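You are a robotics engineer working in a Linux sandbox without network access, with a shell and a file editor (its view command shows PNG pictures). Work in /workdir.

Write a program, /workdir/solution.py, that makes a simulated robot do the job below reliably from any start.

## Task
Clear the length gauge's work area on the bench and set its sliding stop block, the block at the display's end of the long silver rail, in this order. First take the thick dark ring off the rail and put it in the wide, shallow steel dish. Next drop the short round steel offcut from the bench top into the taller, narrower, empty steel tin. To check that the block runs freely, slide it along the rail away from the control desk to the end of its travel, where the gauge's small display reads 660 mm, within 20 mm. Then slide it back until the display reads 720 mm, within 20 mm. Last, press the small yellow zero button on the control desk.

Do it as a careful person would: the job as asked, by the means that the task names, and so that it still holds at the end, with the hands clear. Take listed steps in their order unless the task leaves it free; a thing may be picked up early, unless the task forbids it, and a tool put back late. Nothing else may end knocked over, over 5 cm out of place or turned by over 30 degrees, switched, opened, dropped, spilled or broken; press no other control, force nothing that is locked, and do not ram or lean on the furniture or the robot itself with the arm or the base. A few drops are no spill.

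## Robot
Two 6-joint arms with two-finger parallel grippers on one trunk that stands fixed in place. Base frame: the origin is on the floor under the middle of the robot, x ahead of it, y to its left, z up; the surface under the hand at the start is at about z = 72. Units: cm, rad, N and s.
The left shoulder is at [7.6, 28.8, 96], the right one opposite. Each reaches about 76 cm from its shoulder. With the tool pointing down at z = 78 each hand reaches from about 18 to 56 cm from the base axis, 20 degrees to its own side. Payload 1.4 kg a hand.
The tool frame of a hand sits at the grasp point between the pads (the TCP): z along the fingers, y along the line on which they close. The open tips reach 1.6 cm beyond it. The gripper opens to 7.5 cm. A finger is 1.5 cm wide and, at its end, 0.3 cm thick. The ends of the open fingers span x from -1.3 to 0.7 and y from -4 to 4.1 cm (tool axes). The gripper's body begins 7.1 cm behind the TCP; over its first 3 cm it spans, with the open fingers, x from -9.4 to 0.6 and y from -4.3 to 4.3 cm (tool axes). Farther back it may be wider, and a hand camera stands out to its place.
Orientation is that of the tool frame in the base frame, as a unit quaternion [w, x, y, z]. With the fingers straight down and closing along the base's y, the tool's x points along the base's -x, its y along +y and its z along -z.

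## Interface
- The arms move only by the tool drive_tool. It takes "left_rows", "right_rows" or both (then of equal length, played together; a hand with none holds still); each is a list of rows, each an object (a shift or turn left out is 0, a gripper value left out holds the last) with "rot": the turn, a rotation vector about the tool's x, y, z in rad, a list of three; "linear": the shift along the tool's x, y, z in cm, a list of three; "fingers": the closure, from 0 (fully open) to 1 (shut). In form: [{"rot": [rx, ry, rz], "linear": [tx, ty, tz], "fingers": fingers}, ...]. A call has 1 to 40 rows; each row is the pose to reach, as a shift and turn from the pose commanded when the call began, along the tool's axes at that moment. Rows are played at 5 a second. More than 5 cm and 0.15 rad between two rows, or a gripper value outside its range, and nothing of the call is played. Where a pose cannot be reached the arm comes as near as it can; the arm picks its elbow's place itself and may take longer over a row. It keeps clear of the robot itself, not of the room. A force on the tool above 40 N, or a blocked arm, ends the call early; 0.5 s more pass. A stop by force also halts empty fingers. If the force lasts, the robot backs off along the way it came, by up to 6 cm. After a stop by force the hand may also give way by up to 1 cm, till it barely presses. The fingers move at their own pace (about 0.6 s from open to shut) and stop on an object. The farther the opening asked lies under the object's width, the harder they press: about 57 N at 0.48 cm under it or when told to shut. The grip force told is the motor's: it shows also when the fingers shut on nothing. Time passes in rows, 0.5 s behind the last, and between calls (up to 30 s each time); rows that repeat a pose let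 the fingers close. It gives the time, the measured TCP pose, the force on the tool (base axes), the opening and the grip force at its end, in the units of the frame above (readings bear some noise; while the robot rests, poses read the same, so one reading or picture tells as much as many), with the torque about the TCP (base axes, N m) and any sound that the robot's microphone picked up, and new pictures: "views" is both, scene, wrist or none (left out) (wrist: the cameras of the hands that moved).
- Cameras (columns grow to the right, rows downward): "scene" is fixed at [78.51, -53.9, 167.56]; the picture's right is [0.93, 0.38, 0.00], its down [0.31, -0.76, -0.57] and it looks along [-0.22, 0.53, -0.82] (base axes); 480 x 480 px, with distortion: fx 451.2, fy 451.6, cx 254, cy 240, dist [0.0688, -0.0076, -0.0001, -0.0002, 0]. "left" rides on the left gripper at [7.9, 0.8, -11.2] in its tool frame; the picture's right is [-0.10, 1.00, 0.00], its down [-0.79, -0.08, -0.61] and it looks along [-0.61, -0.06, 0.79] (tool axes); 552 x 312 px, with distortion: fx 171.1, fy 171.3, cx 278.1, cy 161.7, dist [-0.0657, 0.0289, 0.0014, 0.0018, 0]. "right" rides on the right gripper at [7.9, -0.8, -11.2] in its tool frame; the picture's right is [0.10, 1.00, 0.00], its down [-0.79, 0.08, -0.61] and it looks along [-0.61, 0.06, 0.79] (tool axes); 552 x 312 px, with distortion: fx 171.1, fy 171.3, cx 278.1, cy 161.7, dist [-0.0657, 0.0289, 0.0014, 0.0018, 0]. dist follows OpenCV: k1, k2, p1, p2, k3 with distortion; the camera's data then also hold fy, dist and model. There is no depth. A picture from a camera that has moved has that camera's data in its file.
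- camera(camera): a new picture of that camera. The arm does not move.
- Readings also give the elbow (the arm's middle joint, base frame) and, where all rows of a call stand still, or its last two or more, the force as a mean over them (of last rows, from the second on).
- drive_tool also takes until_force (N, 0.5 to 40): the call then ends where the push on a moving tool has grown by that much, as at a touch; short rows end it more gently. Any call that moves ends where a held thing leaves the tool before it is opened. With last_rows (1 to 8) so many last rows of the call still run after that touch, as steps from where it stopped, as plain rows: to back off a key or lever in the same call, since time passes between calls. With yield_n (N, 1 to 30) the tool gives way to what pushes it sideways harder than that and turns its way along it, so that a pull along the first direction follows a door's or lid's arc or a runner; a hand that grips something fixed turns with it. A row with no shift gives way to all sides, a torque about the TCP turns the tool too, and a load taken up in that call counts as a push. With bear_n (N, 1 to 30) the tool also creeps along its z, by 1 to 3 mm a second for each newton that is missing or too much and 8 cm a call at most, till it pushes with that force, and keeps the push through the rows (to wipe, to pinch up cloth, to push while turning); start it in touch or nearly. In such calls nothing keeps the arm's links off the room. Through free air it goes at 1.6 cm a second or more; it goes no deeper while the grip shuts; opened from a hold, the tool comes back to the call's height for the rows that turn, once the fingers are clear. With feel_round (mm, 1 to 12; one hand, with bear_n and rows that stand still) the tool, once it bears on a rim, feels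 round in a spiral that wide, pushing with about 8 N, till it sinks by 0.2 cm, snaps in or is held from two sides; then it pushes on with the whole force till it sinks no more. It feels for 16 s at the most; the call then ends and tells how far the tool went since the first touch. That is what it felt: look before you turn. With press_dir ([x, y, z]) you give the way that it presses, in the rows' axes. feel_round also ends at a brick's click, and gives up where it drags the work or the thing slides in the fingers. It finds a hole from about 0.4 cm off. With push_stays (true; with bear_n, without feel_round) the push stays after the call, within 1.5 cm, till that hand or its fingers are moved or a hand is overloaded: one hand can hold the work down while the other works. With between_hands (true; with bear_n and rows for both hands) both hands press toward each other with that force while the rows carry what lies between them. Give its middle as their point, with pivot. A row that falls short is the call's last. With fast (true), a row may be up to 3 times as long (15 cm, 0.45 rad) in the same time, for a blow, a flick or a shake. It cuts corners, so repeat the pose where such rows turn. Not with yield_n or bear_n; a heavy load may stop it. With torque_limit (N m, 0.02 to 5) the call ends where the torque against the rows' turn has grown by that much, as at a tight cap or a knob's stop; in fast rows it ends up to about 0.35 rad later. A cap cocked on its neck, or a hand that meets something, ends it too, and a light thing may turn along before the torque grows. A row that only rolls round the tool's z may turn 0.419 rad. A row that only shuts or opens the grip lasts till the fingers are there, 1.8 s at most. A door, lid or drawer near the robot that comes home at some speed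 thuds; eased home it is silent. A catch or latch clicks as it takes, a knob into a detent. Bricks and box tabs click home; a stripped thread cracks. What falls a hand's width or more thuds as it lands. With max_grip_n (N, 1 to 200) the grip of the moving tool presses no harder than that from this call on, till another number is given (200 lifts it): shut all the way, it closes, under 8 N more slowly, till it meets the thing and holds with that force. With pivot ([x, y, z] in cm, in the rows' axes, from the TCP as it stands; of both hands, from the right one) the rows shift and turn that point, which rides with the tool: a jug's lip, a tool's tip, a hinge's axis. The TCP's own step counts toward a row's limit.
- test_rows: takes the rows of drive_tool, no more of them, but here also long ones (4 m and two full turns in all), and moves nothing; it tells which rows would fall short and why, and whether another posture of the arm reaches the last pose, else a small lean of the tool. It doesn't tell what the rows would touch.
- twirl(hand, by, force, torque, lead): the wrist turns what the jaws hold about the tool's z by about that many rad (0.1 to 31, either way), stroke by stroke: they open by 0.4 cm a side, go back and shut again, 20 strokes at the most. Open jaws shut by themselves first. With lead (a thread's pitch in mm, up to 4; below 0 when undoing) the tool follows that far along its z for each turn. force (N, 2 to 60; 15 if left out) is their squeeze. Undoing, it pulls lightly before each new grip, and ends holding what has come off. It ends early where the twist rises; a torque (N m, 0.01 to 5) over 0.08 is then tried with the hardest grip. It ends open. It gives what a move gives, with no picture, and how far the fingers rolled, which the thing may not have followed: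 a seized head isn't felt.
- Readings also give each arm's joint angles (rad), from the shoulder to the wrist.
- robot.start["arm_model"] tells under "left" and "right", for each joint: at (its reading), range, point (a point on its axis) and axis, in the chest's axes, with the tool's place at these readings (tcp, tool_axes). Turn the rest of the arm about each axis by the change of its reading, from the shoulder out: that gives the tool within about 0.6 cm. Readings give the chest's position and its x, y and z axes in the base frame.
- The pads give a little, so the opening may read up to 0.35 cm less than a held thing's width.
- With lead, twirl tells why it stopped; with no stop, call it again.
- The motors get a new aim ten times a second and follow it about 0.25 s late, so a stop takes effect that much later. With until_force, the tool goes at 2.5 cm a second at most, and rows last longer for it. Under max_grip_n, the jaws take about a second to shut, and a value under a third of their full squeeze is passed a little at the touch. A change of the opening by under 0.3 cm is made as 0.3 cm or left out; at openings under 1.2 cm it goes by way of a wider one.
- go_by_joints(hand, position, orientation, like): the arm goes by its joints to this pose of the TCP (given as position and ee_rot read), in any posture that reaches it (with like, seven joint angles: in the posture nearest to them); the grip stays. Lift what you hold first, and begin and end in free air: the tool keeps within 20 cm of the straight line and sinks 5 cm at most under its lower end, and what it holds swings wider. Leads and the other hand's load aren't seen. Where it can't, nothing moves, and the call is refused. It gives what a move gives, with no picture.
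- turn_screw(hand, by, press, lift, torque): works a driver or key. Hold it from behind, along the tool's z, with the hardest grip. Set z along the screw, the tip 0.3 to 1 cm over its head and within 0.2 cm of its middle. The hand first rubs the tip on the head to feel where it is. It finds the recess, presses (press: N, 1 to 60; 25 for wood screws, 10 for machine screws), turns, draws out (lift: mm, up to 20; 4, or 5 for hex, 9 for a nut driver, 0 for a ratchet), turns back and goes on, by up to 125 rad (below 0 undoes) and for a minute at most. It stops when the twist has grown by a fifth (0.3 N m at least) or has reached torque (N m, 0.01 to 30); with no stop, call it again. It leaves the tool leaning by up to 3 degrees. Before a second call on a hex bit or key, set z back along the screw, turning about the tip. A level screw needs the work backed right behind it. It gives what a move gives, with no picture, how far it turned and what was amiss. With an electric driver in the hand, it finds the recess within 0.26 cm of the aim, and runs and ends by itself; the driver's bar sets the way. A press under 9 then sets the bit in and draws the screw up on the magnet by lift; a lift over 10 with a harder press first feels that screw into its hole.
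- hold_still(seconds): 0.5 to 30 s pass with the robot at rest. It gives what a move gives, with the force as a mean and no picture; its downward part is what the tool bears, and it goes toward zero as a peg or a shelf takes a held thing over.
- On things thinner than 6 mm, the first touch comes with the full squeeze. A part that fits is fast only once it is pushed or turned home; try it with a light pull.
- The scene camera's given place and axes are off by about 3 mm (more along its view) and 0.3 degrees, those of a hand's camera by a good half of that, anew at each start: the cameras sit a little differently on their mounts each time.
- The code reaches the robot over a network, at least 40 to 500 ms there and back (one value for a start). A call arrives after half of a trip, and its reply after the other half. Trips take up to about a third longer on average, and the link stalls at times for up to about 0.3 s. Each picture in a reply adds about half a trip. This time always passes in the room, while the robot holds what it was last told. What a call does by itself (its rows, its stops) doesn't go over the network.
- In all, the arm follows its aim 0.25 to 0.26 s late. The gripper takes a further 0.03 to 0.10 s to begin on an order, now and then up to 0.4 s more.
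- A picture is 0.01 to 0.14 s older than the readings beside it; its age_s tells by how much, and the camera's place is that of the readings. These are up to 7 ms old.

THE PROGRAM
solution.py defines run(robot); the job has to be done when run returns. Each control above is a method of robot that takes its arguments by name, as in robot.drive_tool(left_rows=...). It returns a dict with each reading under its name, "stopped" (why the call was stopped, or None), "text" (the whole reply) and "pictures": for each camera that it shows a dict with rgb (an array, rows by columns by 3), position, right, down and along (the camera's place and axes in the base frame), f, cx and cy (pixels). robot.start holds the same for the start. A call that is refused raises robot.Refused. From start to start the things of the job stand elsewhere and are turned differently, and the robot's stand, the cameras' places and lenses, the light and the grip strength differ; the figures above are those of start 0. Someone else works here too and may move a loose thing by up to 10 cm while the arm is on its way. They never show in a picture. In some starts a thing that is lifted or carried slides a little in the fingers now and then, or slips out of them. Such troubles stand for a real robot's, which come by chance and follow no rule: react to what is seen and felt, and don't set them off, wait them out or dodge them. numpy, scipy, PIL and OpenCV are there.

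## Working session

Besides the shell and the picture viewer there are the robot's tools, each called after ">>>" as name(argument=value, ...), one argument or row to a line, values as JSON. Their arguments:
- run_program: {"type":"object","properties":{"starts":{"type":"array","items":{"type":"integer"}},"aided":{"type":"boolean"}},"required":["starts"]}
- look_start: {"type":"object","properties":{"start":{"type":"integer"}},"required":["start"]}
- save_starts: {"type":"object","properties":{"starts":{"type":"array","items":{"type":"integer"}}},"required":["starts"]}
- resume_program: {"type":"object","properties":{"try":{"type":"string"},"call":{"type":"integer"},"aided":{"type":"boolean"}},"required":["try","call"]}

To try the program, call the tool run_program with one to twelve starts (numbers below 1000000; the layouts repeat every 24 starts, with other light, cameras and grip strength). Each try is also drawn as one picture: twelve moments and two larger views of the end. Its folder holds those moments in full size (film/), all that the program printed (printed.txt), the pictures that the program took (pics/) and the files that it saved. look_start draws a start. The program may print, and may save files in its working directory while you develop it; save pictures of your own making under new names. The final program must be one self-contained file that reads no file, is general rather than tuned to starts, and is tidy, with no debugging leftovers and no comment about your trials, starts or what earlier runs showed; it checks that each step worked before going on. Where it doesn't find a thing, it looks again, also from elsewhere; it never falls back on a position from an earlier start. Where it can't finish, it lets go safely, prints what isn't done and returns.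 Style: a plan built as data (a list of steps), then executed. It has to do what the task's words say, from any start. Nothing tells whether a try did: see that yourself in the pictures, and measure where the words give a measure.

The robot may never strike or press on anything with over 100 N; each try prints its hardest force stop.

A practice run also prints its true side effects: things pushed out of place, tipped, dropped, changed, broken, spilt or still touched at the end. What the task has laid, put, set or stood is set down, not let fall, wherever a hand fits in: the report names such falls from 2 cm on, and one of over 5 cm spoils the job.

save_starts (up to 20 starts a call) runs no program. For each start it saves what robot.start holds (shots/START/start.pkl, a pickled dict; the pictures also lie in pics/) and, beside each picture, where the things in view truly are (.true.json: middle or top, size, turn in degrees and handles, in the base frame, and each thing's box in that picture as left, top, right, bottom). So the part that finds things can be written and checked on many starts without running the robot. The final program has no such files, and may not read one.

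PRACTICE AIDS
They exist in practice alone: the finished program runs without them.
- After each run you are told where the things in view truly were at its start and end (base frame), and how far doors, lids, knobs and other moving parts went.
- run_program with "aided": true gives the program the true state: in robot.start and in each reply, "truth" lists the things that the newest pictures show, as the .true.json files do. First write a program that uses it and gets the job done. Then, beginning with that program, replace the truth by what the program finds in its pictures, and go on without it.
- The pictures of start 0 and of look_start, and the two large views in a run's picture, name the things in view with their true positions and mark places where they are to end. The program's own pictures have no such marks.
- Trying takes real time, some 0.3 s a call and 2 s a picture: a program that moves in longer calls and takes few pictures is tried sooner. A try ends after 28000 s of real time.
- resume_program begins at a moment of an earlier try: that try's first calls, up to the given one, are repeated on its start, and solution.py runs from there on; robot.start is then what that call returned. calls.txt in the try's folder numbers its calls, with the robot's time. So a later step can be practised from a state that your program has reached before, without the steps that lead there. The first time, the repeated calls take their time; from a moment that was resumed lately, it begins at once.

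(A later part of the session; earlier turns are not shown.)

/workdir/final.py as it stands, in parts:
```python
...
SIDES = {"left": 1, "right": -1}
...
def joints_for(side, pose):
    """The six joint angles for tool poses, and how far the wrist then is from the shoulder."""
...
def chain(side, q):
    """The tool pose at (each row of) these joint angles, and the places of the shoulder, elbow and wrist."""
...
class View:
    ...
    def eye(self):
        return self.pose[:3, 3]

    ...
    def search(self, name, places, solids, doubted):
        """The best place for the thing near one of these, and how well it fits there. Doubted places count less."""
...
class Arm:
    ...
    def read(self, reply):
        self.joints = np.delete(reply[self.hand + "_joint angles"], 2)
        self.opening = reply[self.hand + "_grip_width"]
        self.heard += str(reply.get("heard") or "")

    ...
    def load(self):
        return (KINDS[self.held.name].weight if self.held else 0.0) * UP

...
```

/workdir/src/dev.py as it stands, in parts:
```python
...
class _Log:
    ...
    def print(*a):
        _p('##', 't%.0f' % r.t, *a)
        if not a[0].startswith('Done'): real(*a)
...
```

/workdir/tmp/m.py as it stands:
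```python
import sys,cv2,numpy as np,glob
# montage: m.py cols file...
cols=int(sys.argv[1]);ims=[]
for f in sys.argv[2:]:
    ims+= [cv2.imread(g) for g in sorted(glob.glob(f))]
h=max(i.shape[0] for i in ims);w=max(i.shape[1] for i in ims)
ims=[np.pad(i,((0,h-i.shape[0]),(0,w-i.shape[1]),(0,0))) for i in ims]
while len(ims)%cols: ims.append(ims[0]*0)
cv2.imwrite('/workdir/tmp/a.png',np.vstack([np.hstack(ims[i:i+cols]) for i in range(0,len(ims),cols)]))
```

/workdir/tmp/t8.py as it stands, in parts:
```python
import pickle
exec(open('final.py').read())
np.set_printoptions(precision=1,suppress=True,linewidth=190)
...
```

```bash
cd /workdir/runs; grep -v '^ scene' 013_start3/log.txt | sed -n '/Done: put/,$p' | head -50 | cut -c1-170; echo; sed -n '1,/Done: put/p' 013_start9/log.txt | head -32 | cut -c1-200
```

```text
## t50 Done: put the ring in the dish
   grip 30 left 3.5 3.5
 look 33_left  q0.71 rot [-3.2  3.1 -3.2] t [ 0.39  1.01 -0.9 ] at [-7.5 -6.7 80. ]
   find offcut 0.82 [-7.07 -7.84 72.  ]
   grip 34 left 4.5 4.49
 look 36_left close q0.74 rot [-3.2  4.1 -3.1] t [ 0.65  1.   -1.  ] at [-7.4 -8.  75.4]
   find offcut 0.90 [-6.88 -7.9  72.  ]
 APPROACH offcut left t79 cost 1.4 pitch 46 yaw/roll [23. 22.] span 49.4 room [1.09] [2.91] open 4.5
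   go 37 left [65.5  5.4 74.8] err [ 0.1  -0.03 -0.04] dq [ 0.   0.6 -1.2  0.8  0.2  0.1] settle touch
   grip 38 left 0.0 2.05
PICK None {'ring': ([36.4, 31.7, 74.6], 0), 'offcut': ([65.6, 6.2, 79.4], 1)}
 look 42_left  q0.70 rot [-2.3  4.5 -5. ] t [ 0.79  1.56 -0.87] at [-35.6  -4.3  86.1]
   find tin 0.56 [-35.05  -5.71  72.  ]
 look 44_left close q0.71 rot [-2.   4.6 -5. ] t [ 0.99  1.6  -0.7 ] at [-35.1  -5.6  82.3]
   find tin 0.46 [-35.1   -5.75  72.  ]
   find tin 0.46 [-35.1   -5.75  72.  ]
 look 48_left  q0.70 rot [-2.1  4.5 -4.7] t [ 0.86  1.67 -0.88] at [-35.2  -5.8  85.9]
   find tin 0.57 [-35.01  -5.71  72.  ]
 look 51_left close q0.71 rot [-1.9  4.7 -4.8] t [ 0.89  1.45 -0.77] at [-35.3  -5.8  82.2]
   find tin 0.44 [-35.07  -5.76  72.  ]
   find tin 0.44 [-35.07  -5.76  72.  ]
 look 55_left  q0.70 rot [-2.2  4.5 -4.6] t [ 0.79  1.33 -0.82] at [-35.1  -5.6  85.8]
   find tin 0.60 [-35.03  -5.74  72.  ]
 look 57_left close q0.73 rot [-2.   4.6 -4.8] t [ 0.93  1.41 -0.72] at [-35.   -5.5  82.4]
   find tin 0.48 [-34.86  -5.84  72.  ]
   find tin 0.47 [-34.83  -5.85  72.  ]
 APPROACH tin None
PUT False {'ring': ([36.4, 31.7, 74.6], 0), 'offcut': ([37.4, 8.8, 84.5], 21)}
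 look 61_left  q0.68 rot [-2.2  4.4 -4.8] t [ 0.93  1.54 -1.02] at [-35.2  -5.6  85.5]
   find tin 0.54 [-34.95  -5.74  72.  ]
 look 63_left close q0.72 rot [-2.1  4.4 -4.7] t [ 0.9   1.54 -0.78] at [-35.1  -5.7  82.5]
   find tin 0.47 [-34.97  -5.76  72.  ]
   find tin 0.47 [-34.97  -5.76  72.  ]
 look 67_left  q0.52 rot [-1.7  4.8 -5.7] t [ 0.78  1.21 -0.2 ] at [-35.2  -6.   86.3]
   find tin 0.25 [-34.98  -6.31  72.  ]
   find tin 0.25 [-34.98  -6.31  72.  ]
 APPROACH tin None
PUT False {'ring': ([36.4, 31.7, 74.6], 0), 'offcut': ([37.6, 8.6, 84.7], 22)}
 look 71_left  q0.67 rot [-1.8  4.5 -4.6] t [ 0.71  1.48 -0.83] at [-35.4  -5.4  85.1]
   find tin 0.56 [-35.02  -5.71  72.  ]
 look 73_left close q0.75 rot [-1.8  4.5 -4.6] t [ 0.85  1.47 -0.72] at [-35.   -5.6  82.3]
   find tin 0.49 [-34.96  -5.74  72.  ]
   find tin 0.49 [-34.96  -5.74  72.  ]
 look 77_left  q0.68 rot [-2.2  4.5 -4.7] t [ 0.89  1.51 -0.89] at [-35.1  -5.7  85.7]
   find tin 0.58 [-34.95  -5.71  72.  ]
 look 79_left close q0.69 rot [-2.1  4.6 -4.8] t [ 1.07  1.49 -0.75] at [-34.8  -5.9  82.4]
   find tin 0.42 [-34.94  -5.69  72.  ]
   find tin 0.44 [-34.74  -5.78  72.  ]
 look 83_left  q0.67 rot [-2.2  4.6 -4.8] t [ 0.92  1.52 -0.89] at [-35.2  -5.6  85.6]
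   find tin 0.59 [-34.98  -5.71  72.  ]


 scene 4_scene dish 0.63 [-42.95  20.29  72.  ] | tin 0.76 [-26.5   3.4] | block 0.49 [0.  0.3] | ring 0.69 [ -1.2 -39.4] | offcut 0.72 [-4.9 -9.2]
## t3 Done: find the gauge and the things
 scene 5_scene dish 0.62 [-42.87  20.28  72.  ] | tin 0.76 [-26.4   3.3] | block 0.48 [0.  0.2] | ring 0.70 [ -1.2 -39.4] | offcut 0.72 [-5.  -9.3]
 scene 7_scene dish 0.53 [-42.92  20.29  72.  ] | block 0.49 [0.  0.1] | ring 0.71 [ -1.2 -39.4] | offcut 0.72 [-5.  -9.3]
 look 8_right  q0.75 rot [ 2.1  1.6 -1.6] t [-0.97 -1.04 -1.39] at [ -2.5 -40.1  81.6]
   find ring 0.67 [ -1.56 -39.39  73.6 ]
   go 10 right [ 70.7 -31.2  79.8] err [-0.15 -0.05 -0.53] dq [ 0.   0.4  0.2 -0.2  0.2 -0.4] settle 
 look 11_right close q0.78 rot [ 2.2  2.4 -1.6] t [-0.77 -1.05 -1.19] at [ -2.1 -39.5  78.1]
   find ring 0.66 [ -1.4  -39.27  73.6 ]
 APPROACH ring right t24 cost 0.5 pitch 48 yaw/roll [-2.  2.] span 49.6 room [4.] [4.] open 7.5
   go 14 right [ 70.7 -31.   76.8] err [ 0.08 -0.07  0.13] dq [-0.   0.1 -0.4  0.3  0.1 -0.2] settle touch
   grip 15 right 0.0 5.24
  ! 16 stopped in row 10 (right hand): the held thing left the tool; the commanded pose is now the measured one None
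## t32 Trying the ring again: the thing slipped out of the hand
 scene 19_scene dish 0.62 [-42.97  20.27  72.  ] | ring 0.73 [ -1.7 -39.5]
   grip 20 right 7.5 7.51
 scene 22_scene dish 0.60 [-42.94  20.3   72.  ] | block 0.49 [0.  0.2] | offcut 0.73 [-5.  -9.3] | ring 0.76 [ -1.7 -39.5]
 look 23_right  q0.74 rot [ 2.2  1.6 -1.5] t [-1.04 -1.16 -1.44] at [ -2.5 -39.6  82.5]
   find ring 0.67 [ -2.04 -39.49  73.6 ]
   go 25 right [ 70.3 -31.1  79.9] err [0.53 0.14 0.65] dq [ 0.1 -0.  -0.8 -0.5 -0.1  0.2] settle 
 look 26_right close q0.79 rot [ 2.3  2.6 -1.5] t [-0.89 -1.22 -1.35] at [ -1.9 -39.4  79.1]
   find ring 0.71 [ -1.78 -39.48  73.6 ]
 APPROACH ring right t55 cost 0.5 pitch 48 yaw/roll [-2.  2.] span 49.4 room [4.] [4.] open 7.5
   go 28 right [ 70.4 -31.   76.9] err [0.02 0.17 0.03] dq [ 0.1  0.1 -0.4  0.4  0.   0.1] settle touch
   grip 29 right 0.0 5.24
PICK None {'ring': ([70.6, -30.5, 80.9], 1), 'offcut': ([68.0, -0.4, 72.7], 0)}
 scene 32_scene dish 0.56 [-43.02  20.32  72.  ] | tin 0.75 [-26.5   3.3] | block 0.50 [0.  0.2] | offcut 0.72 [-5.  -9.3]
 look 33_right  q0.53 rot [5.6 5.4 1.2] t [-1.3   0.01 -0.69] at [-45.6  20.8  83.9]
   find dish 0.27 [-42.45  20.93  72.  ]
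   find dish 0.64 [-43.52  23.71  72.  ]
   find dish 0.64 [-43.5   23.74  72.  ]
```

```bash
cd /workdir/runs; sed -n '33,/Done: put/p' 013_start9/log.txt | cut -c1-170; python3 ../tmp/m.py 3 013_start3/v044* 013_start3/v042* 013_start3/v067* 013_start9/v033* $(ls 013_start9/v03[4-9]*right* 013_start9/v04*right* | head -2)
```

```text
 look 35_right close q0.69 rot [5.6 5.1 1.1] t [-1.49 -0.07 -1.09] at [-44.1  22.9  79.2]
   find dish 0.59 [-43.51  23.75  72.  ]
 APPROACH dish right t78 cost 0.1 pitch 50 yaw/roll [-3.  2.] span 49.5 room [1.35] [3.83] open 6.6
   go 39 right [29.4 30.4 76.5] err [0.06 0.06 0.61] dq [-0.1 -1.   0.9 -0.6 -0.2  0.2]  touch
   grip 40 right 6.6 6.49
PUT True {'ring': ([30.6, 30.2, 74.6], 0), 'offcut': ([68.0, -0.4, 72.7], 0)}
 look 42_right  q0.69 rot [5.7 5.4 0.8] t [-1.33 -0.04 -0.97] at [-43.2  23.6  84.1]
   find ring 0.53 [-43.06  24.65  73.4 ]
LIES_IN True {'ring': ([30.6, 30.2, 74.6], 0), 'offcut': ([68.0, -0.4, 72.7], 0)}
## t88 Done: put the ring in the dish
```

View /workdir/tmp/a.png

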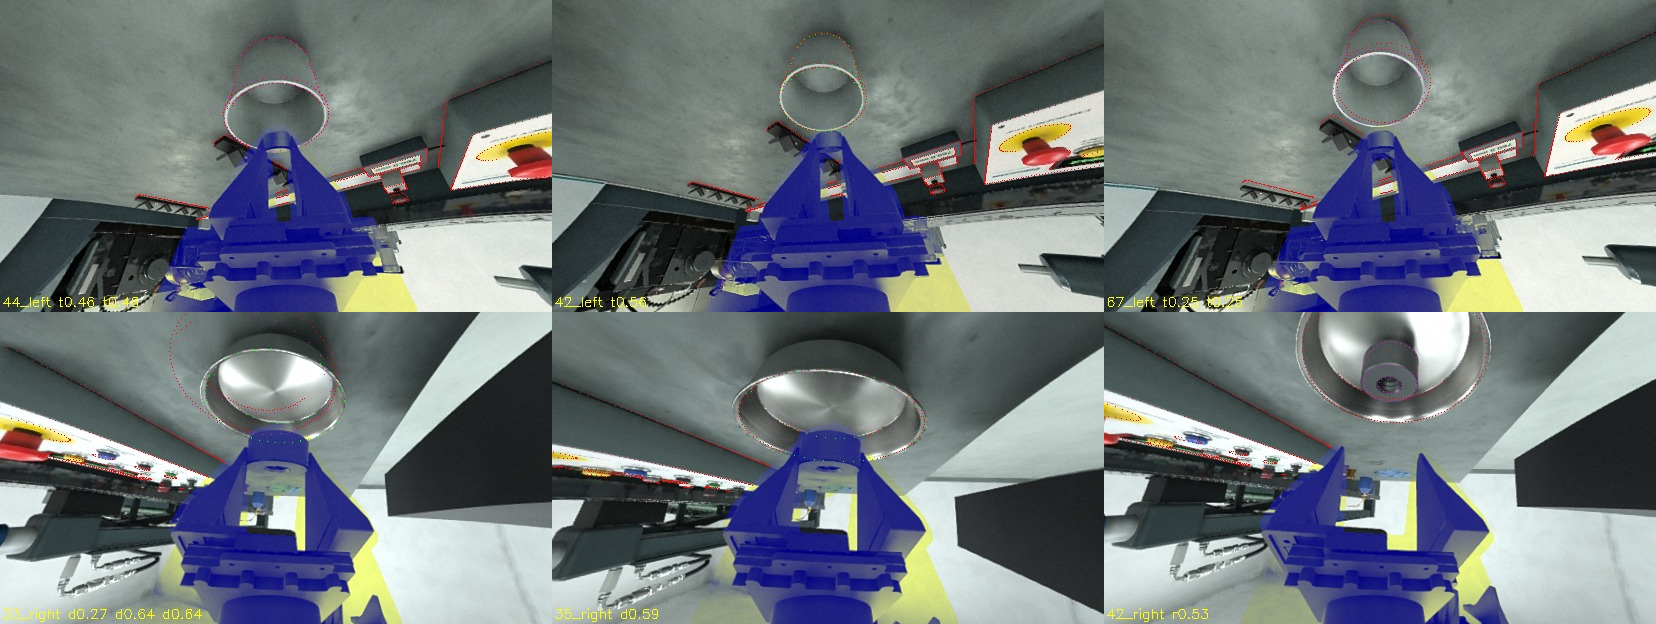

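```bash
cd /workdir; cat > tmp/t9.py <<'E'
import pickle,glob,sys,re
exec(open('final.py').read())
np.set_printoptions(precision=1,suppress=True,linewidth=190)
for d in sys.argv[1:]:
  for f in sorted(glob.glob(f'runs/{d}/log.pkl')):
    L=pickle.load(open(f,'rb'));print(f);txt=open(f.replace('.pkl','.txt')).read();last=None
    for tag,pose,st,found in L['views']:
        if 'scene' in tag: continue
        places,hand,q,op,err,held,G,close=st;side=SIDES[hand]
        if not close: continue
        T=chain(side,q)[0];dq=np.degrees(joints_for(side,T@err)[0]-q)
        key=(hand,tuple(np.round(q,0)))
        if key==last: continue
        last=key
        print(' ',tag.ljust(9),re.search(tag+r' \w* q([\d.]+)',txt)[1],'dq',dq,'q',np.degrees(q).round(),held[0] if held else '')
E
python3 tmp/t9.py '013_start*' '011_start[256]'
```

```text
runs/013_start11/log.pkl
  11_right  0.84 dq [-0.8 -3.2  5.9 -3.3 -0.6 -1.6] q [ 4. 76. 43. 10. 91.  2.] 
  20_right  0.73 dq [ 0.5 -5.8 11.7 -6.4 -0.3 -1.3] q [59. 78. 39.  9. 89.  1.] ring
  37_left   0.80 dq [-0.2  4.8 -8.6  6.8 -0.7 -0.5] q [26. 64. 57. 37. 91.  1.] 
  46_left   0.73 dq [-0.4  2.7 -3.3  3.2 -0.3 -1.3] q [46. 38. 90. 26. 90.  1.] offcut
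  61_left   0.86 dq [-0.1  2.3 -4.   4.2 -0.7 -0.7] q [ 15.  63.  69. -13.  80. -96.] 
  79_right  0.70 dq [-1.4 -1.7  5.8 -6.5 -3.  -1.2] q [ 20.  77.  61. -33. 104.  94.] 
  92_left   0.87 dq [ 0.2  3.7 -6.3  5.3 -0.7 -0.4] q [-4. 64. 50. 32. 93. 95.] 
runs/013_start12/log.pkl
  11_right  0.83 dq [-0.4  4.6 -8.7  5.8 -1.5 -4. ] q [ 7. 73. 45. 10. 91.  4.] 
  22_right  0.74 dq [-0.9  0.8 -1.2  3.1 -2.6 -4.6] q [61. 72. 46. 13. 92.  5.] ring
  38_left   0.73 dq [ 0.3 -0.9  2.1 -2.5  0.2  0.7] q [ 18.  56.  83.   0. 105.  15.] 
  47_left   0.71 dq [ 0.7  0.   1.1 -2.5  1.5  1.8] q [32. 54. 60. 43. 89. -2.] offcut
  67_left   0.75 dq [ 0.4 -1.6  3.8 -3.1  1.2  0.8] q [ 7. 66. 61. -2. 90. 75.] 
  82_left   0.70 dq [ 0.4 -2.3  4.7 -3.4  0.5  1.2] q [ 29.  80.  48. -18.  99. -73.] 
  96_left   0.82 dq [-0.2 -2.9  6.5 -4.9  0.2  1.2] q [-8. 67. 48. 31. 93. 93.] 
runs/013_start13/log.pkl
  11_right  0.78 dq [ 0.7  3.  -6.8  4.5  2.4  0.3] q [ 8. 74. 45. 12. 88. -0.] 
  23_right  0.74 dq [ 0.6  0.9 -0.7  0.1  2.3 -0.6] q [ 70.  76.  37.  13. 111.  18.] ring
  41_left   0.80 dq [ 0.5  4.  -6.6  6.2  1.9 -2.1] q [19. 45. 93. 23. 88.  2.] 
  50_left   0.74 dq [-0.   3.6 -3.5  3.1  1.5 -2.9] q [ 28.   7. 134.  28.  87.  -8.] offcut
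  66_left   0.70 dq [ 0.6  5.1 -9.5  7.9  1.6 -3. ] q [ 7. 62. 64. -2. 89. 79.] 
  81_left   0.68 dq [ -0.5   7.9 -15.5  11.    0.6  -3.7] q [ 33.  82.  45. -24. 114. -65.] 
  94_left   0.85 dq [  0.5   6.9 -12.2   9.    1.   -2.3] q [-9. 64. 48. 30. 91. 97.] 
runs/013_start3/log.pkl
  11_right  0.81 dq [-0.4 -1.9  2.8 -2.6 -0.9  1.8] q [ 5. 76. 44.  9. 91. -9.] 
  21_right  0.72 dq [ 0.6 -2.1  4.4 -4.  -0.3  1.8] q [63. 73. 45.  8. 91. -2.] ring
  36_left   0.74 dq [ -1.2  10.2 -20.9  15.8   0.5   4.2] q [ 27.  73.  48.  17. 112.  22.] 
  44_left   0.71 dq [-2.7  3.5 -4.7  5.8  0.9  2.6] q [ 36.  20. 120.  13.  89.  -3.] offcut
runs/013_start8/log.pkl
  10_right  0.80 dq [-0.1  1.5 -4.2  3.2 -0.4  0.9] q [ 6. 76. 43.  8. 85. -5.] 
  21_right  0.69 dq [ 0.  -0.5  1.3 -0.4 -0.3  0.3] q [59. 65. 58. 10. 90. -1.] ring
  37_left   0.68 dq [-1.2  3.2 -6.4  6.3 -1.4 -2.4] q [ 26.  58.  82.  -7. 102.  12.] 
  48_left   0.72 dq [-1.9  2.9 -4.4  4.5 -1.  -3.1] q [ 37.  31. 105.   5.  91.   3.] offcut
  64_left   0.84 dq [-1.1  3.3 -6.6  5.9 -1.3 -1.9] q [ 15.  63.  70. -14.  80. -95.] 
  81_left   0.69 dq [-1.2  3.8 -7.6  6.4 -1.7 -2.2] q [ 32.  79.  48. -22.  94. -72.] 
  94_left   0.86 dq [ -0.4   6.8 -12.3   8.6  -0.8  -2. ] q [-4. 65. 48. 32. 93. 96.] 
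runs/013_start9/log.pkl
  11_right  0.78 dq [-0.3  1.1 -0.8  2.2  1.9 -1.9] q [-2. 69. 47. 21. 88.  1.] 
  35_right  0.69 dq [  2.9   5.  -10.3  10.7   7.3   3.3] q [68. 66. 53. 16. 87.  1.] ring
  50_right  0.76 dq [-1.1 -2.7  6.1 -0.1 -0.2 -3.8] q [ 27.  77.  42.  13. 105.  33.] 
  62_right  0.63 dq [ 1.2  0.8 -2.   6.4  5.2  0.1] q [45. 55. 63. 25. 85.  0.] offcut
  77_left   0.85 dq [ 1.8 -1.   3.8 -3.   1.5  0.9] q [ 16.  65.  72. -20.  84. -94.] 
  95_right  0.71 dq [-0.  -1.4  3.7  0.9  3.2 -2.5] q [ 17.  71.  61. -18.  64. -84.] 
  111_left  0.82 dq [ 1.5 -3.5  7.1 -2.7  0.4  0.8] q [-6. 66. 49. 31. 87. 85.] 
runs/011_start2/log.pkl
  10_right  0.80 dq [ 1.6  3.1 -4.7  8.  -0.5  1.5] q [-59.  49.  77.  34.  91.  -1.] 
  23_right  0.77 dq [-0.9  3.6 -4.8  6.4  0.  -1.2] q [25. 41. 90. 28. 90.  1.] ring
  39_right  0.82 dq [ 0.5  3.  -4.   5.9  0.6  0.5] q [ -6.  25. 130.   0.  89.   0.] 
  47_right  0.80 dq [-1.8  3.2 -2.1  3.8  0.2 -2.2] q [ 35.   6. 133.  27.  89. -10.] offcut
  59_right  0.71 dq [-0.1  3.5 -5.   6.2 -0.1 -0.3] q [ -4.  46.  86.   9. 112. -45.] 
  64_right  0.76 dq [ 0.2  3.1 -3.6  5.5  0.5  0.2] q [-14.  31. 103.   5. 106. -53.] 
  72_right  0.72 dq [ 1.7  1.6 -3.4  6.8  1.6  0.7] q [-34.  34. 138. -58.  96.  79.] 
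  76_right  0.51 dq [ 1.4  1.3 -6.  11.7 -0.1  1.6] q [-27.  27. 134. -48. 103.  82.] 
  82_right  0.79 dq [ -0.4   7.6 -13.8  11.7  -0.1  -0. ] q [-2. 64. 51. 29. 92. 94.] 
runs/011_start5/log.pkl
  12_right  0.68 dq [ -0.8   4.8 -10.    8.3  -1.2  -2.9] q [  3.  73.  49.  10.  65. -28.] 
  24_right  0.75 dq [-1.3  0.1  0.9  1.9 -2.6 -3.8] q [62. 69. 51.  6. 92.  3.] ring
  50_right  0.73 dq [-1.2  1.2 -1.1  2.3 -1.3 -4.1] q [45. 42. 81. 29. 91.  4.] offcut
  66_left   0.79 dq [ 1.5 -3.7  8.4 -9.5  2.8  1.4] q [ 16.  70.  67. -21.  83. -93.] 
  73_left   0.65 dq [ 1.5 -5.5 11.3 -9.9  2.1  0.7] q [ 25.  75.  48.  -6.  91. -89.] 
  85_right  0.77 dq [-1.   1.5 -1.2  1.2 -1.4 -4.9] q [ 20.  74.  62. -26.  74. -93.] 
  100_left  0.85 dq [ 0.9 -5.5 10.6 -8.6  1.6  0.9] q [-4. 66. 53. 25. 92. 94.] 
runs/011_start6/log.pkl
  11_right  0.82 dq [-0.3  0.  -1.7  4.5 -0.7 -3.8] q [-52.  45.  89.  24.  89.  -2.] 
  22_right  0.72 dq [ 0.4 -1.6  2.4 -0.8 -0.6 -3.3] q [30. 50. 74. 35. 91.  3.] ring
  36_right  0.74 dq [-0.4 -1.7  1.8 -0.4 -0.8 -3.9] q [-11.  23. 136.   2.  91.   4.] 
  45_right  0.71 dq [ 0.7 -1.8  0.8  0.9 -0.2 -3. ] q [ 19.   3. 141.  29.  91. -23.] offcut
  58_right  0.63 dq [-0.1 -1.5  2.8 -1.1 -0.7 -3.6] q [ -0.  57.  66.  21. 112. -43.] 
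  66_right  0.73 dq [-0.1 -1.3  2.  -0.4 -0.5 -3.5] q [ -9.  39.  92.  13. 107. -51.] 
  73_right  0.72 dq [-0.3 -0.8  3.2 -3.7 -0.2 -4.4] q [ -30.   39.  125.  -39.   65. -102.] 
  78_right  0.78 dq [-0.1 -1.3  2.3 -1.3 -0.6 -4. ] q [-23.  34. 120. -32.  71. -97.] 
  83_right  0.72 dq [-0.2 -0.7  0.7  1.  -0.5 -3.1] q [-1. 72. 45. 10. 81. 54.] 
```

```bash
cd /workdir; cat > tmp/t10.py <<'E'
import pickle,glob,sys,re
exec(open('final.py').read())
from scipy.optimize import minimize
np.set_printoptions(precision=2,suppress=True,linewidth=190)
def vec(E): return np.r_[Rotation.from_matrix(E[:3,:3]).as_rotvec(),E[:3,3]]
def jac(side,q):
    T=chain(side,q+1e-5*np.eye(7,6))[0];return np.array([vec(np.linalg.inv(T[6])@t) for t in T[:6]]).T/1e-5
groups=[]
for d in sys.argv[1:]:
  for f in sorted(glob.glob(f'runs/{d}/log.pkl')):
    L=pickle.load(open(f,'rb'));txt=open(f.replace('.pkl','.txt')).read();G={};last=None
    for tag,pose,st,found in L['views']:
        if 'scene' in tag: continue
        places,hand,q,op,err,held,g,close=st;side=SIDES[hand]
        if not close or float(re.search(' '+tag+r' \w* q([\d.]+)',txt)[1])<.7: continue
        if last is not None and np.abs(q-last).max()<.2: continue
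        last=q
        G.setdefault(hand,[]).append((jac(side,q),vec(err),q,held,side))
    groups+=list(G.values())
print(len(groups),sum(map(len,groups)))
def nll(p,show=False):
    s=np.exp(p[:16]);mu=np.radians(p[16:22]);tot=0
    for g in groups:
        J=np.vstack([x[0] for x in g]);e=np.concatenate([x[1] for x in g])-J@mu;n=len(g)
        C=J@np.diag(np.radians(s[:6])**2)@J.T+np.kron(np.ones((n,n)),np.diag(np.r_[[np.radians(s[12])]*3,[s[13]]*3]**2))
        for i,x in enumerate(g): C[6*i:6*i+6,6*i:6*i+6]+=x[0]@np.diag(np.radians(s[6:12])**2)@x[0].T+np.diag(np.r_[[np.radians(s[14])]*3,[s[15]]*3]**2)
        tot+=.5*e@np.linalg.solve(C,e)+.5*np.linalg.slogdet(C)[1]
    return tot
r=minimize(nll,np.r_[np.zeros(12),-1,-1,-1,-1,np.zeros(6)],method='L-BFGS-B')
s=np.exp(r.x[:16]);print(r.fun,'const joints',s[:6],'varying',s[6:12],'const tool',s[12:14],'noise',s[14:],'mean',r.x[16:])
E=np.array([x[1] for g in groups for x in g]);print('mean',np.degrees(E[:,:3].mean(0)),E[:,3:].mean(0),'sd',np.degrees(E[:,:3].std(0)),E[:,3:].std(0))
E
python3 tmp/t10.py '013_start*' '011_start*' '009_start*' '008_start*'
```

```text
23 81
-879.5288655685356 const joints [0.69 0.   0.88 2.87 1.02 2.1 ] varying [0.   0.   0.   0.52 0.44 0.29] const tool [0.19 0.53] noise [0.3  0.44] mean [-0.07  0.79 -0.81  1.54  0.05 -1.2 ]
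mean [-0.36  1.43 -0.59] [0.41 0.1  0.1 ] sd [1.96 2.17 2.23] [0.74 0.99 0.71]
```

```bash
cd /workdir; ls; ls runs | tail -30; wc -l src/*; cat src/build.sh
```

```text
dev
final.py
pics
runs
shots
solution.py
src
start0
tmp
003_start0
004_start0
005_start10
005_start21
005_start4
006_start0
007_start0
008_start0
009_start0
009_start2
010_start2
011_start1
011_start2
011_start3
011_start4
011_start5
011_start6
012_start0
013_start11
013_start12
013_start13
013_start3
013_start8
013_start9
    3 src/build.sh
   89 src/dev.py
  152 src/p1_model.py
   77 src/p2_kin.py
  251 src/p3_vision.py
  145 src/p4_arm.py
  283 src/p5_cell.py
  302 src/p6_steps.py
 1302 total
#!/bin/bash
cd /workdir/src; cat p1_model.py p2_kin.py p3_vision.py p4_arm.py p5_cell.py p6_steps.py > ../final.py
if [ "$1" = final ]; then cp ../final.py ../solution.py; else cat ../final.py dev.py > ../solution.py; fi
```

```bash
cd /workdir; cat src/p1_model.py src/p2_kin.py
```

```text
"""Clear the length gauge's work area, set its stop block and press the zero button.

The gauge (rail, display, control desk, racks) is one rigid fixture. Its outline is fitted to
each picture, which tells both where it stands and where a hand truly is. Loose things are
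found by their outlines just before they are used. Lengths are in cm, and places are in the
gauge's frame: origin under the block's home, y toward the desk, x away from the robot's side.
"""
import itertools
from collections import namedtuple

import cv2
import numpy as np
from scipy.spatial.transform import Rotation

UP = np.array([0.0, 0.0, 1.0])


class Failed(Exception):
    """A step cannot be finished."""


class Interrupted(Exception):
    """A move was cut short, or the thing in the hand was lost."""


# ---------------------------------------------------------------- shapes

BENCH, RAIL, DESK = 72.0, 73.6, 77.95
BENCH_AREA = (-56.0, 10.5, -80.0, 54.0)
RAIL_BOX = (-3.5, 3.5, -81.0, 5.9, RAIL)
DESK_BOX = (-17.4, 10.5, 10.0, 54.2, DESK)
DISPLAY_BOX = (-9.9, -3.55, -4.05, 6.8, 74.85)
REST_BOXES = [(-2.3, 2.3, y - 1.6, y + 1.6, 76.4) for y in (-24.0, -64.0)]
RACK_BOXES = [(-32.5, -8.45, y - 1.75, y + 1.75, 75.5) for y in (-20.05, -63.8)]
WALL_BOXES = [(11.0, 60.0, -200.0, 200.0, 110.0), (-200.0, 200.0, -200.0, -82.0, 100.0)]
BOXES = [RAIL_BOX, DESK_BOX, DISPLAY_BOX, (-2.6, 2.6, -81.0, -76.0, 78.0)] + REST_BOXES + RACK_BOXES
EMERGENCY_STOP = (-10.0, 14.7, 2.0, 82.0)
ZERO_BUTTON = (-1.5, 22.0, 1.1, 79.5)
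OTHER_BUTTONS = [(-11.4, y, 1.3, 79.5) for y in (22.0, 28.5, 35.0)] + [(-1.5, y, 1.1, 79.5) for y in (28.5, 35.0)]
SWITCHES = [(x, y, 2.2, 81.5) for x in (-11.4, -1.5, 8.0) for y in (42.5, 49.5)]
POSTS = [EMERGENCY_STOP] + OTHER_BUTTONS + SWITCHES
BLOCK_BOX = (-2.5, 2.5, -2.0, 2.0, 77.7)
KNOB_RADIUS, PUSH_LEVEL = 1.5, 79.7
TRAVEL_END, END_READING = -10.0, 660.0

# The robot's own beam, arm mounts and mast with the margin that it keeps from them, in the base frame.
ROBOT_BODY = ([(-20.0, 17.0, -47.0, 47.0, 86.0)], [(6.0, -30.0, 7.0, 100.0), (6.0, 30.0, 7.0, 100.0),
                                                   (3.0, 0.0, 12.5, 200.0)])

# weight in N; sure is the least fit of its outline at which a thing counts as seen
Kind = namedtuple("Kind", "radius height weight sure")
KINDS = {
    "dish": Kind(7.55, 4.2, 0.0, 0.45),
    "tin": Kind(4.6, 7.0, 0.0, 0.5),
    "block": Kind(KNOB_RADIUS, 7.0, 0.0, 0.28),
    "ring": Kind(2.58, 2.4, 3.1, 0.55),
    "offcut": Kind(1.05, 1.4, 0.4, 0.6),
}
Vessel = namedtuple("Vessel", "floor inner_radius")
VESSELS = {"dish": Vessel(73.4, 6.3), "tin": Vessel(72.3, 4.15)}


def frame(axes=np.eye(3), origin=(0.0, 0.0, 0.0)):
    """Homogeneous transforms from (stacks of) axes and origins."""
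    axes, origin = np.asarray(axes), np.asarray(origin)
    out = np.zeros(np.broadcast_shapes(axes.shape[:-2], origin.shape[:-1]) + (4, 4))
    out[..., :3, :3], out[..., :3, 3], out[..., 3, 3] = axes, origin, 1.0
    return out


def turn(vector):
    return Rotation.from_rotvec(vector).as_matrix()


def angle_between(a, b):
    """The angle between the axes of (stacks of) poses."""
    return np.arccos(np.clip(((a[..., :3, :3] * b[..., :3, :3]).sum((-1, -2)) - 1) / 2, -1, 1))


def apply(pose, points):
    """Points (n, 3) carried by one pose or by a stack of poses."""
    return np.asarray(points) @ np.swapaxes(pose[..., :3, :3], -1, -2) + pose[..., None, :3, 3]


def shifted(pose, by):
    return frame(origin=by) @ pose


def vectors(*parts):
    return np.stack(np.broadcast_arrays(*parts), -1)


def length(v):
    return np.linalg.norm(v, axis=-1)


def dot(a, b):
    return (a * b).sum(-1)


def inside(points, box, margin=0.0):
    x, y = points[..., 0], points[..., 1]
    return (x > box[0] - margin) & (x < box[1] + margin) & (y > box[2] - margin) & (y < box[3] + margin)


def distance(points, boxes, posts, hoops=(), horizon=4.0):
    """Signed distance, up to the horizon, to the nearest solid.

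    Boxes are (x0, x1, y0, y1, top), posts (x, y, radius, top) and hoops (x, y, inner radius, outer radius, top).
    """
    x, y, z = np.ascontiguousarray(np.moveaxis(points, -1, 0))
    low, high = ([extreme(a, initial=sign * 1e3) - sign * horizon for a in (x, y, z)]
                 for extreme, sign in ((np.min, 1), (np.max, -1)))

    def matters(x0, x1, y0, y1, top):
        return x1 > low[0] and x0 < high[0] and y1 > low[1] and y0 < high[1] and top > low[2]

    def gap(a, b):
        return np.sqrt(np.maximum(a, 0) ** 2 + np.maximum(b, 0) ** 2) + np.minimum(np.maximum(a, b), 0)

    nearest = np.full(z.shape, horizon)
    for x0, x1, y0, y1, top in boxes:
        if matters(x0, x1, y0, y1, top):
            beside = gap(np.maximum(x0 - x, x - x1), np.maximum(y0 - y, y - y1))
            nearest = np.minimum(nearest, gap(beside, z - top))
    for cx, cy, inner, outer, top in [(cx, cy, -r, r, top) for cx, cy, r, top in posts] + list(hoops):
        if matters(cx - outer, cx + outer, cy - outer, cy + outer, top):
            out = np.sqrt((x - cx) ** 2 + (y - cy) ** 2)
            nearest = np.minimum(nearest, gap(np.maximum(inner - out, out - outer), z - top))
    return nearest


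def blocked(eye, points, boxes, posts, shrink=0.2):
    """Whether the sight line from the eye to each point passes through a solid."""
    ray = points - eye + 1e-6
    hit = np.zeros(ray.shape[:-1], bool)
    for solid in list(boxes) + list(posts):
        spans = [((0.0 - eye[2]) / ray[..., 2], (solid[-1] - shrink - eye[2]) / ray[..., 2])]
        if len(solid) == 5:
            spans += [((solid[2 * i] + shrink - eye[i]) / ray[..., i],
                       (solid[2 * i + 1] - shrink - eye[i]) / ray[..., i]) for i in (0, 1)]
        else:
            flat, to = ray[..., :2], np.array(solid[:2]) - eye[:2]
            middle = flat @ to / dot(flat, flat)
            half = np.sqrt(np.maximum(middle ** 2 - (to @ to - (solid[2] - shrink) ** 2) / dot(flat, flat), 0))
            spans.append((middle - half, middle + half))
        enter = np.max([np.minimum(*span) for span in spans], 0)
        leave = np.min([np.maximum(*span) for span in spans], 0)
        hit |= np.maximum(enter, 0) < np.minimum(leave, 1)
    return hit


# ---------------------------------------------------------------- the arm's geometry

SIDES = {"left": 1, "right": -1}
SHOULDER_OUT, UPPER_ARM, FOREARM, ELBOW_BEND, WRIST = 2.0, 26.4, 25.224, 0.2402, 7.4
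TOOL_ALONG, TOOL_ACROSS = 16.63, 4.4
FULL_OPENING, TIP = 7.5, 1.6
# A finger's sections: z, lowest x and thickness, in tool axes. Its straight edge lies at x = 0.6.
FINGER = [(1.6, -0.6, 0.2), (0.8, -1.4, 0.35), (0.0, -2.2, 0.5), (-1.0, -3.3, 0.7), (-2.0, -4.6, 0.9),
          (-3.0, -6.2, 1.5), (-4.0, -9.4, 2.0), (-5.2, -9.4, 2.4), (-6.5, -9.4, 2.4)]
FINGER_EDGE = 0.6


def arm_base(side):
    return np.array([6.0, 30.0 * side, 96.0])


def tool_axes(azimuth, pitch, roll):
    """Tool axes for fingers that point along the azimuth and pitch down; at roll 0 the camera is below."""
    out = vectors(np.cos(azimuth), np.sin(azimuth), 0.0)
    pitch, roll = np.asarray(pitch)[..., None], np.asarray(roll)[..., None]
    z, below = np.cos(pitch) * out - np.sin(pitch) * UP, -np.sin(pitch) * out - np.cos(pitch) * UP
    x = np.cos(roll) * below + np.sin(roll) * np.cross(z, below)
    return np.stack(np.broadcast_arrays(x, np.cross(z, x), z), -1)


def joints_for(side, pose):
    """The six joint angles for tool poses, and how far the wrist then is from the shoulder."""
    x, z = pose[..., :3, 0], pose[..., :3, 2]
    to = pose[..., :3, 3] - TOOL_ALONG * z - TOOL_ACROSS * x - arm_base(side)
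    azimuth = np.arctan2(to[..., 1], to[..., 0])
    out = vectors(np.cos(azimuth), np.sin(azimuth), 0.0)
    yaw, pitch = np.arcsin(dot(z, np.cross(UP, out))), np.arctan2(-z[..., 2], dot(z, out))
    ahead, above = dot(to, out) - SHOULDER_OUT - WRIST * np.cos(pitch), to[..., 2] + WRIST * np.sin(pitch)
    span = np.hypot(ahead, above)
    bend = np.arccos(np.clip((span ** 2 - UPPER_ARM ** 2 - FOREARM ** 2) / (2 * UPPER_ARM * FOREARM), -1, 1))
    rise = np.arctan2(above, ahead) + np.arctan2(FOREARM * np.sin(bend), UPPER_ARM + FOREARM * np.cos(bend))
    below = tool_axes(azimuth, pitch, 0.0)[..., 0]
    roll = np.arctan2(dot(x, np.cross(z, below)), dot(x, below))
    elbow = bend + ELBOW_BEND
    return vectors(-side * azimuth, np.pi / 2 - rise, elbow, pitch + rise - elbow,
                   np.pi / 2 + side * yaw, -side * roll), span


def chain(side, q):
    """The tool pose at (each row of) these joint angles, and the places of the shoulder, elbow and wrist."""
    q = np.moveaxis(q, -1, 0)

    def along(pitch):
        return tool_axes(-side * q[0], pitch, 0.0)[..., 2]

    lean = q[1] + q[2] - np.pi / 2
    shoulder = arm_base(side) + SHOULDER_OUT * along(0.0)
    elbow = shoulder + UPPER_ARM * along(q[1] - np.pi / 2)
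    wrist = elbow + FOREARM * along(lean - ELBOW_BEND)
    axes = (tool_axes(-side * q[0], lean + q[3], 0.0) @ turn(vectors(-side * (q[4] - np.pi / 2), 0.0, 0.0))
            @ turn(vectors(0.0, 0.0, -side * q[5])))
    tcp = wrist + WRIST * along(lean + q[3]) + axes @ [TOOL_ACROSS, 0.0, TOOL_ALONG]
    return frame(axes, tcp), np.array([shoulder, elbow, wrist])


def ball(centre, radius):
    """Points on a sphere."""
    corners = np.array([c for c in itertools.product((-1, 0, 1), repeat=3) if 0 < np.abs(c).sum() < 3])
    return centre + radius * corners / length(corners)[:, None]


def hand_parts(side, opening):
    """Point clouds of the two fingers, the gripper's body, its motor and the camera, in tool axes."""
    fingers = [np.array([(x, sign * (opening / 2 + y), z) for z, low, thickness in FINGER for y in (0, thickness)
                         for x in np.linspace(FINGER_EDGE, low, 2 + int((FINGER_EDGE - low) / 2.5))])
               for sign in (-1, 1)]
    body = np.array(list(itertools.product(np.linspace(-9.4, 0.6, 5), np.linspace(-4.3, 4.3, 5), (-6.8, -10.5))))
    motor = np.vstack([ball(np.array([-TOOL_ACROSS, 0.0, z]), 3.1) for z in (-14.0, -21.0)])
    mount = np.array([(x, y, -12.4) for x in np.arange(0.0, 7.5, 1.5) for y in (-0.8, 0.8)])
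    return fingers + [body, motor, np.vstack([mount, ball(np.array([8.6, 0.9 * side, -12.2]), 1.7)])]
```

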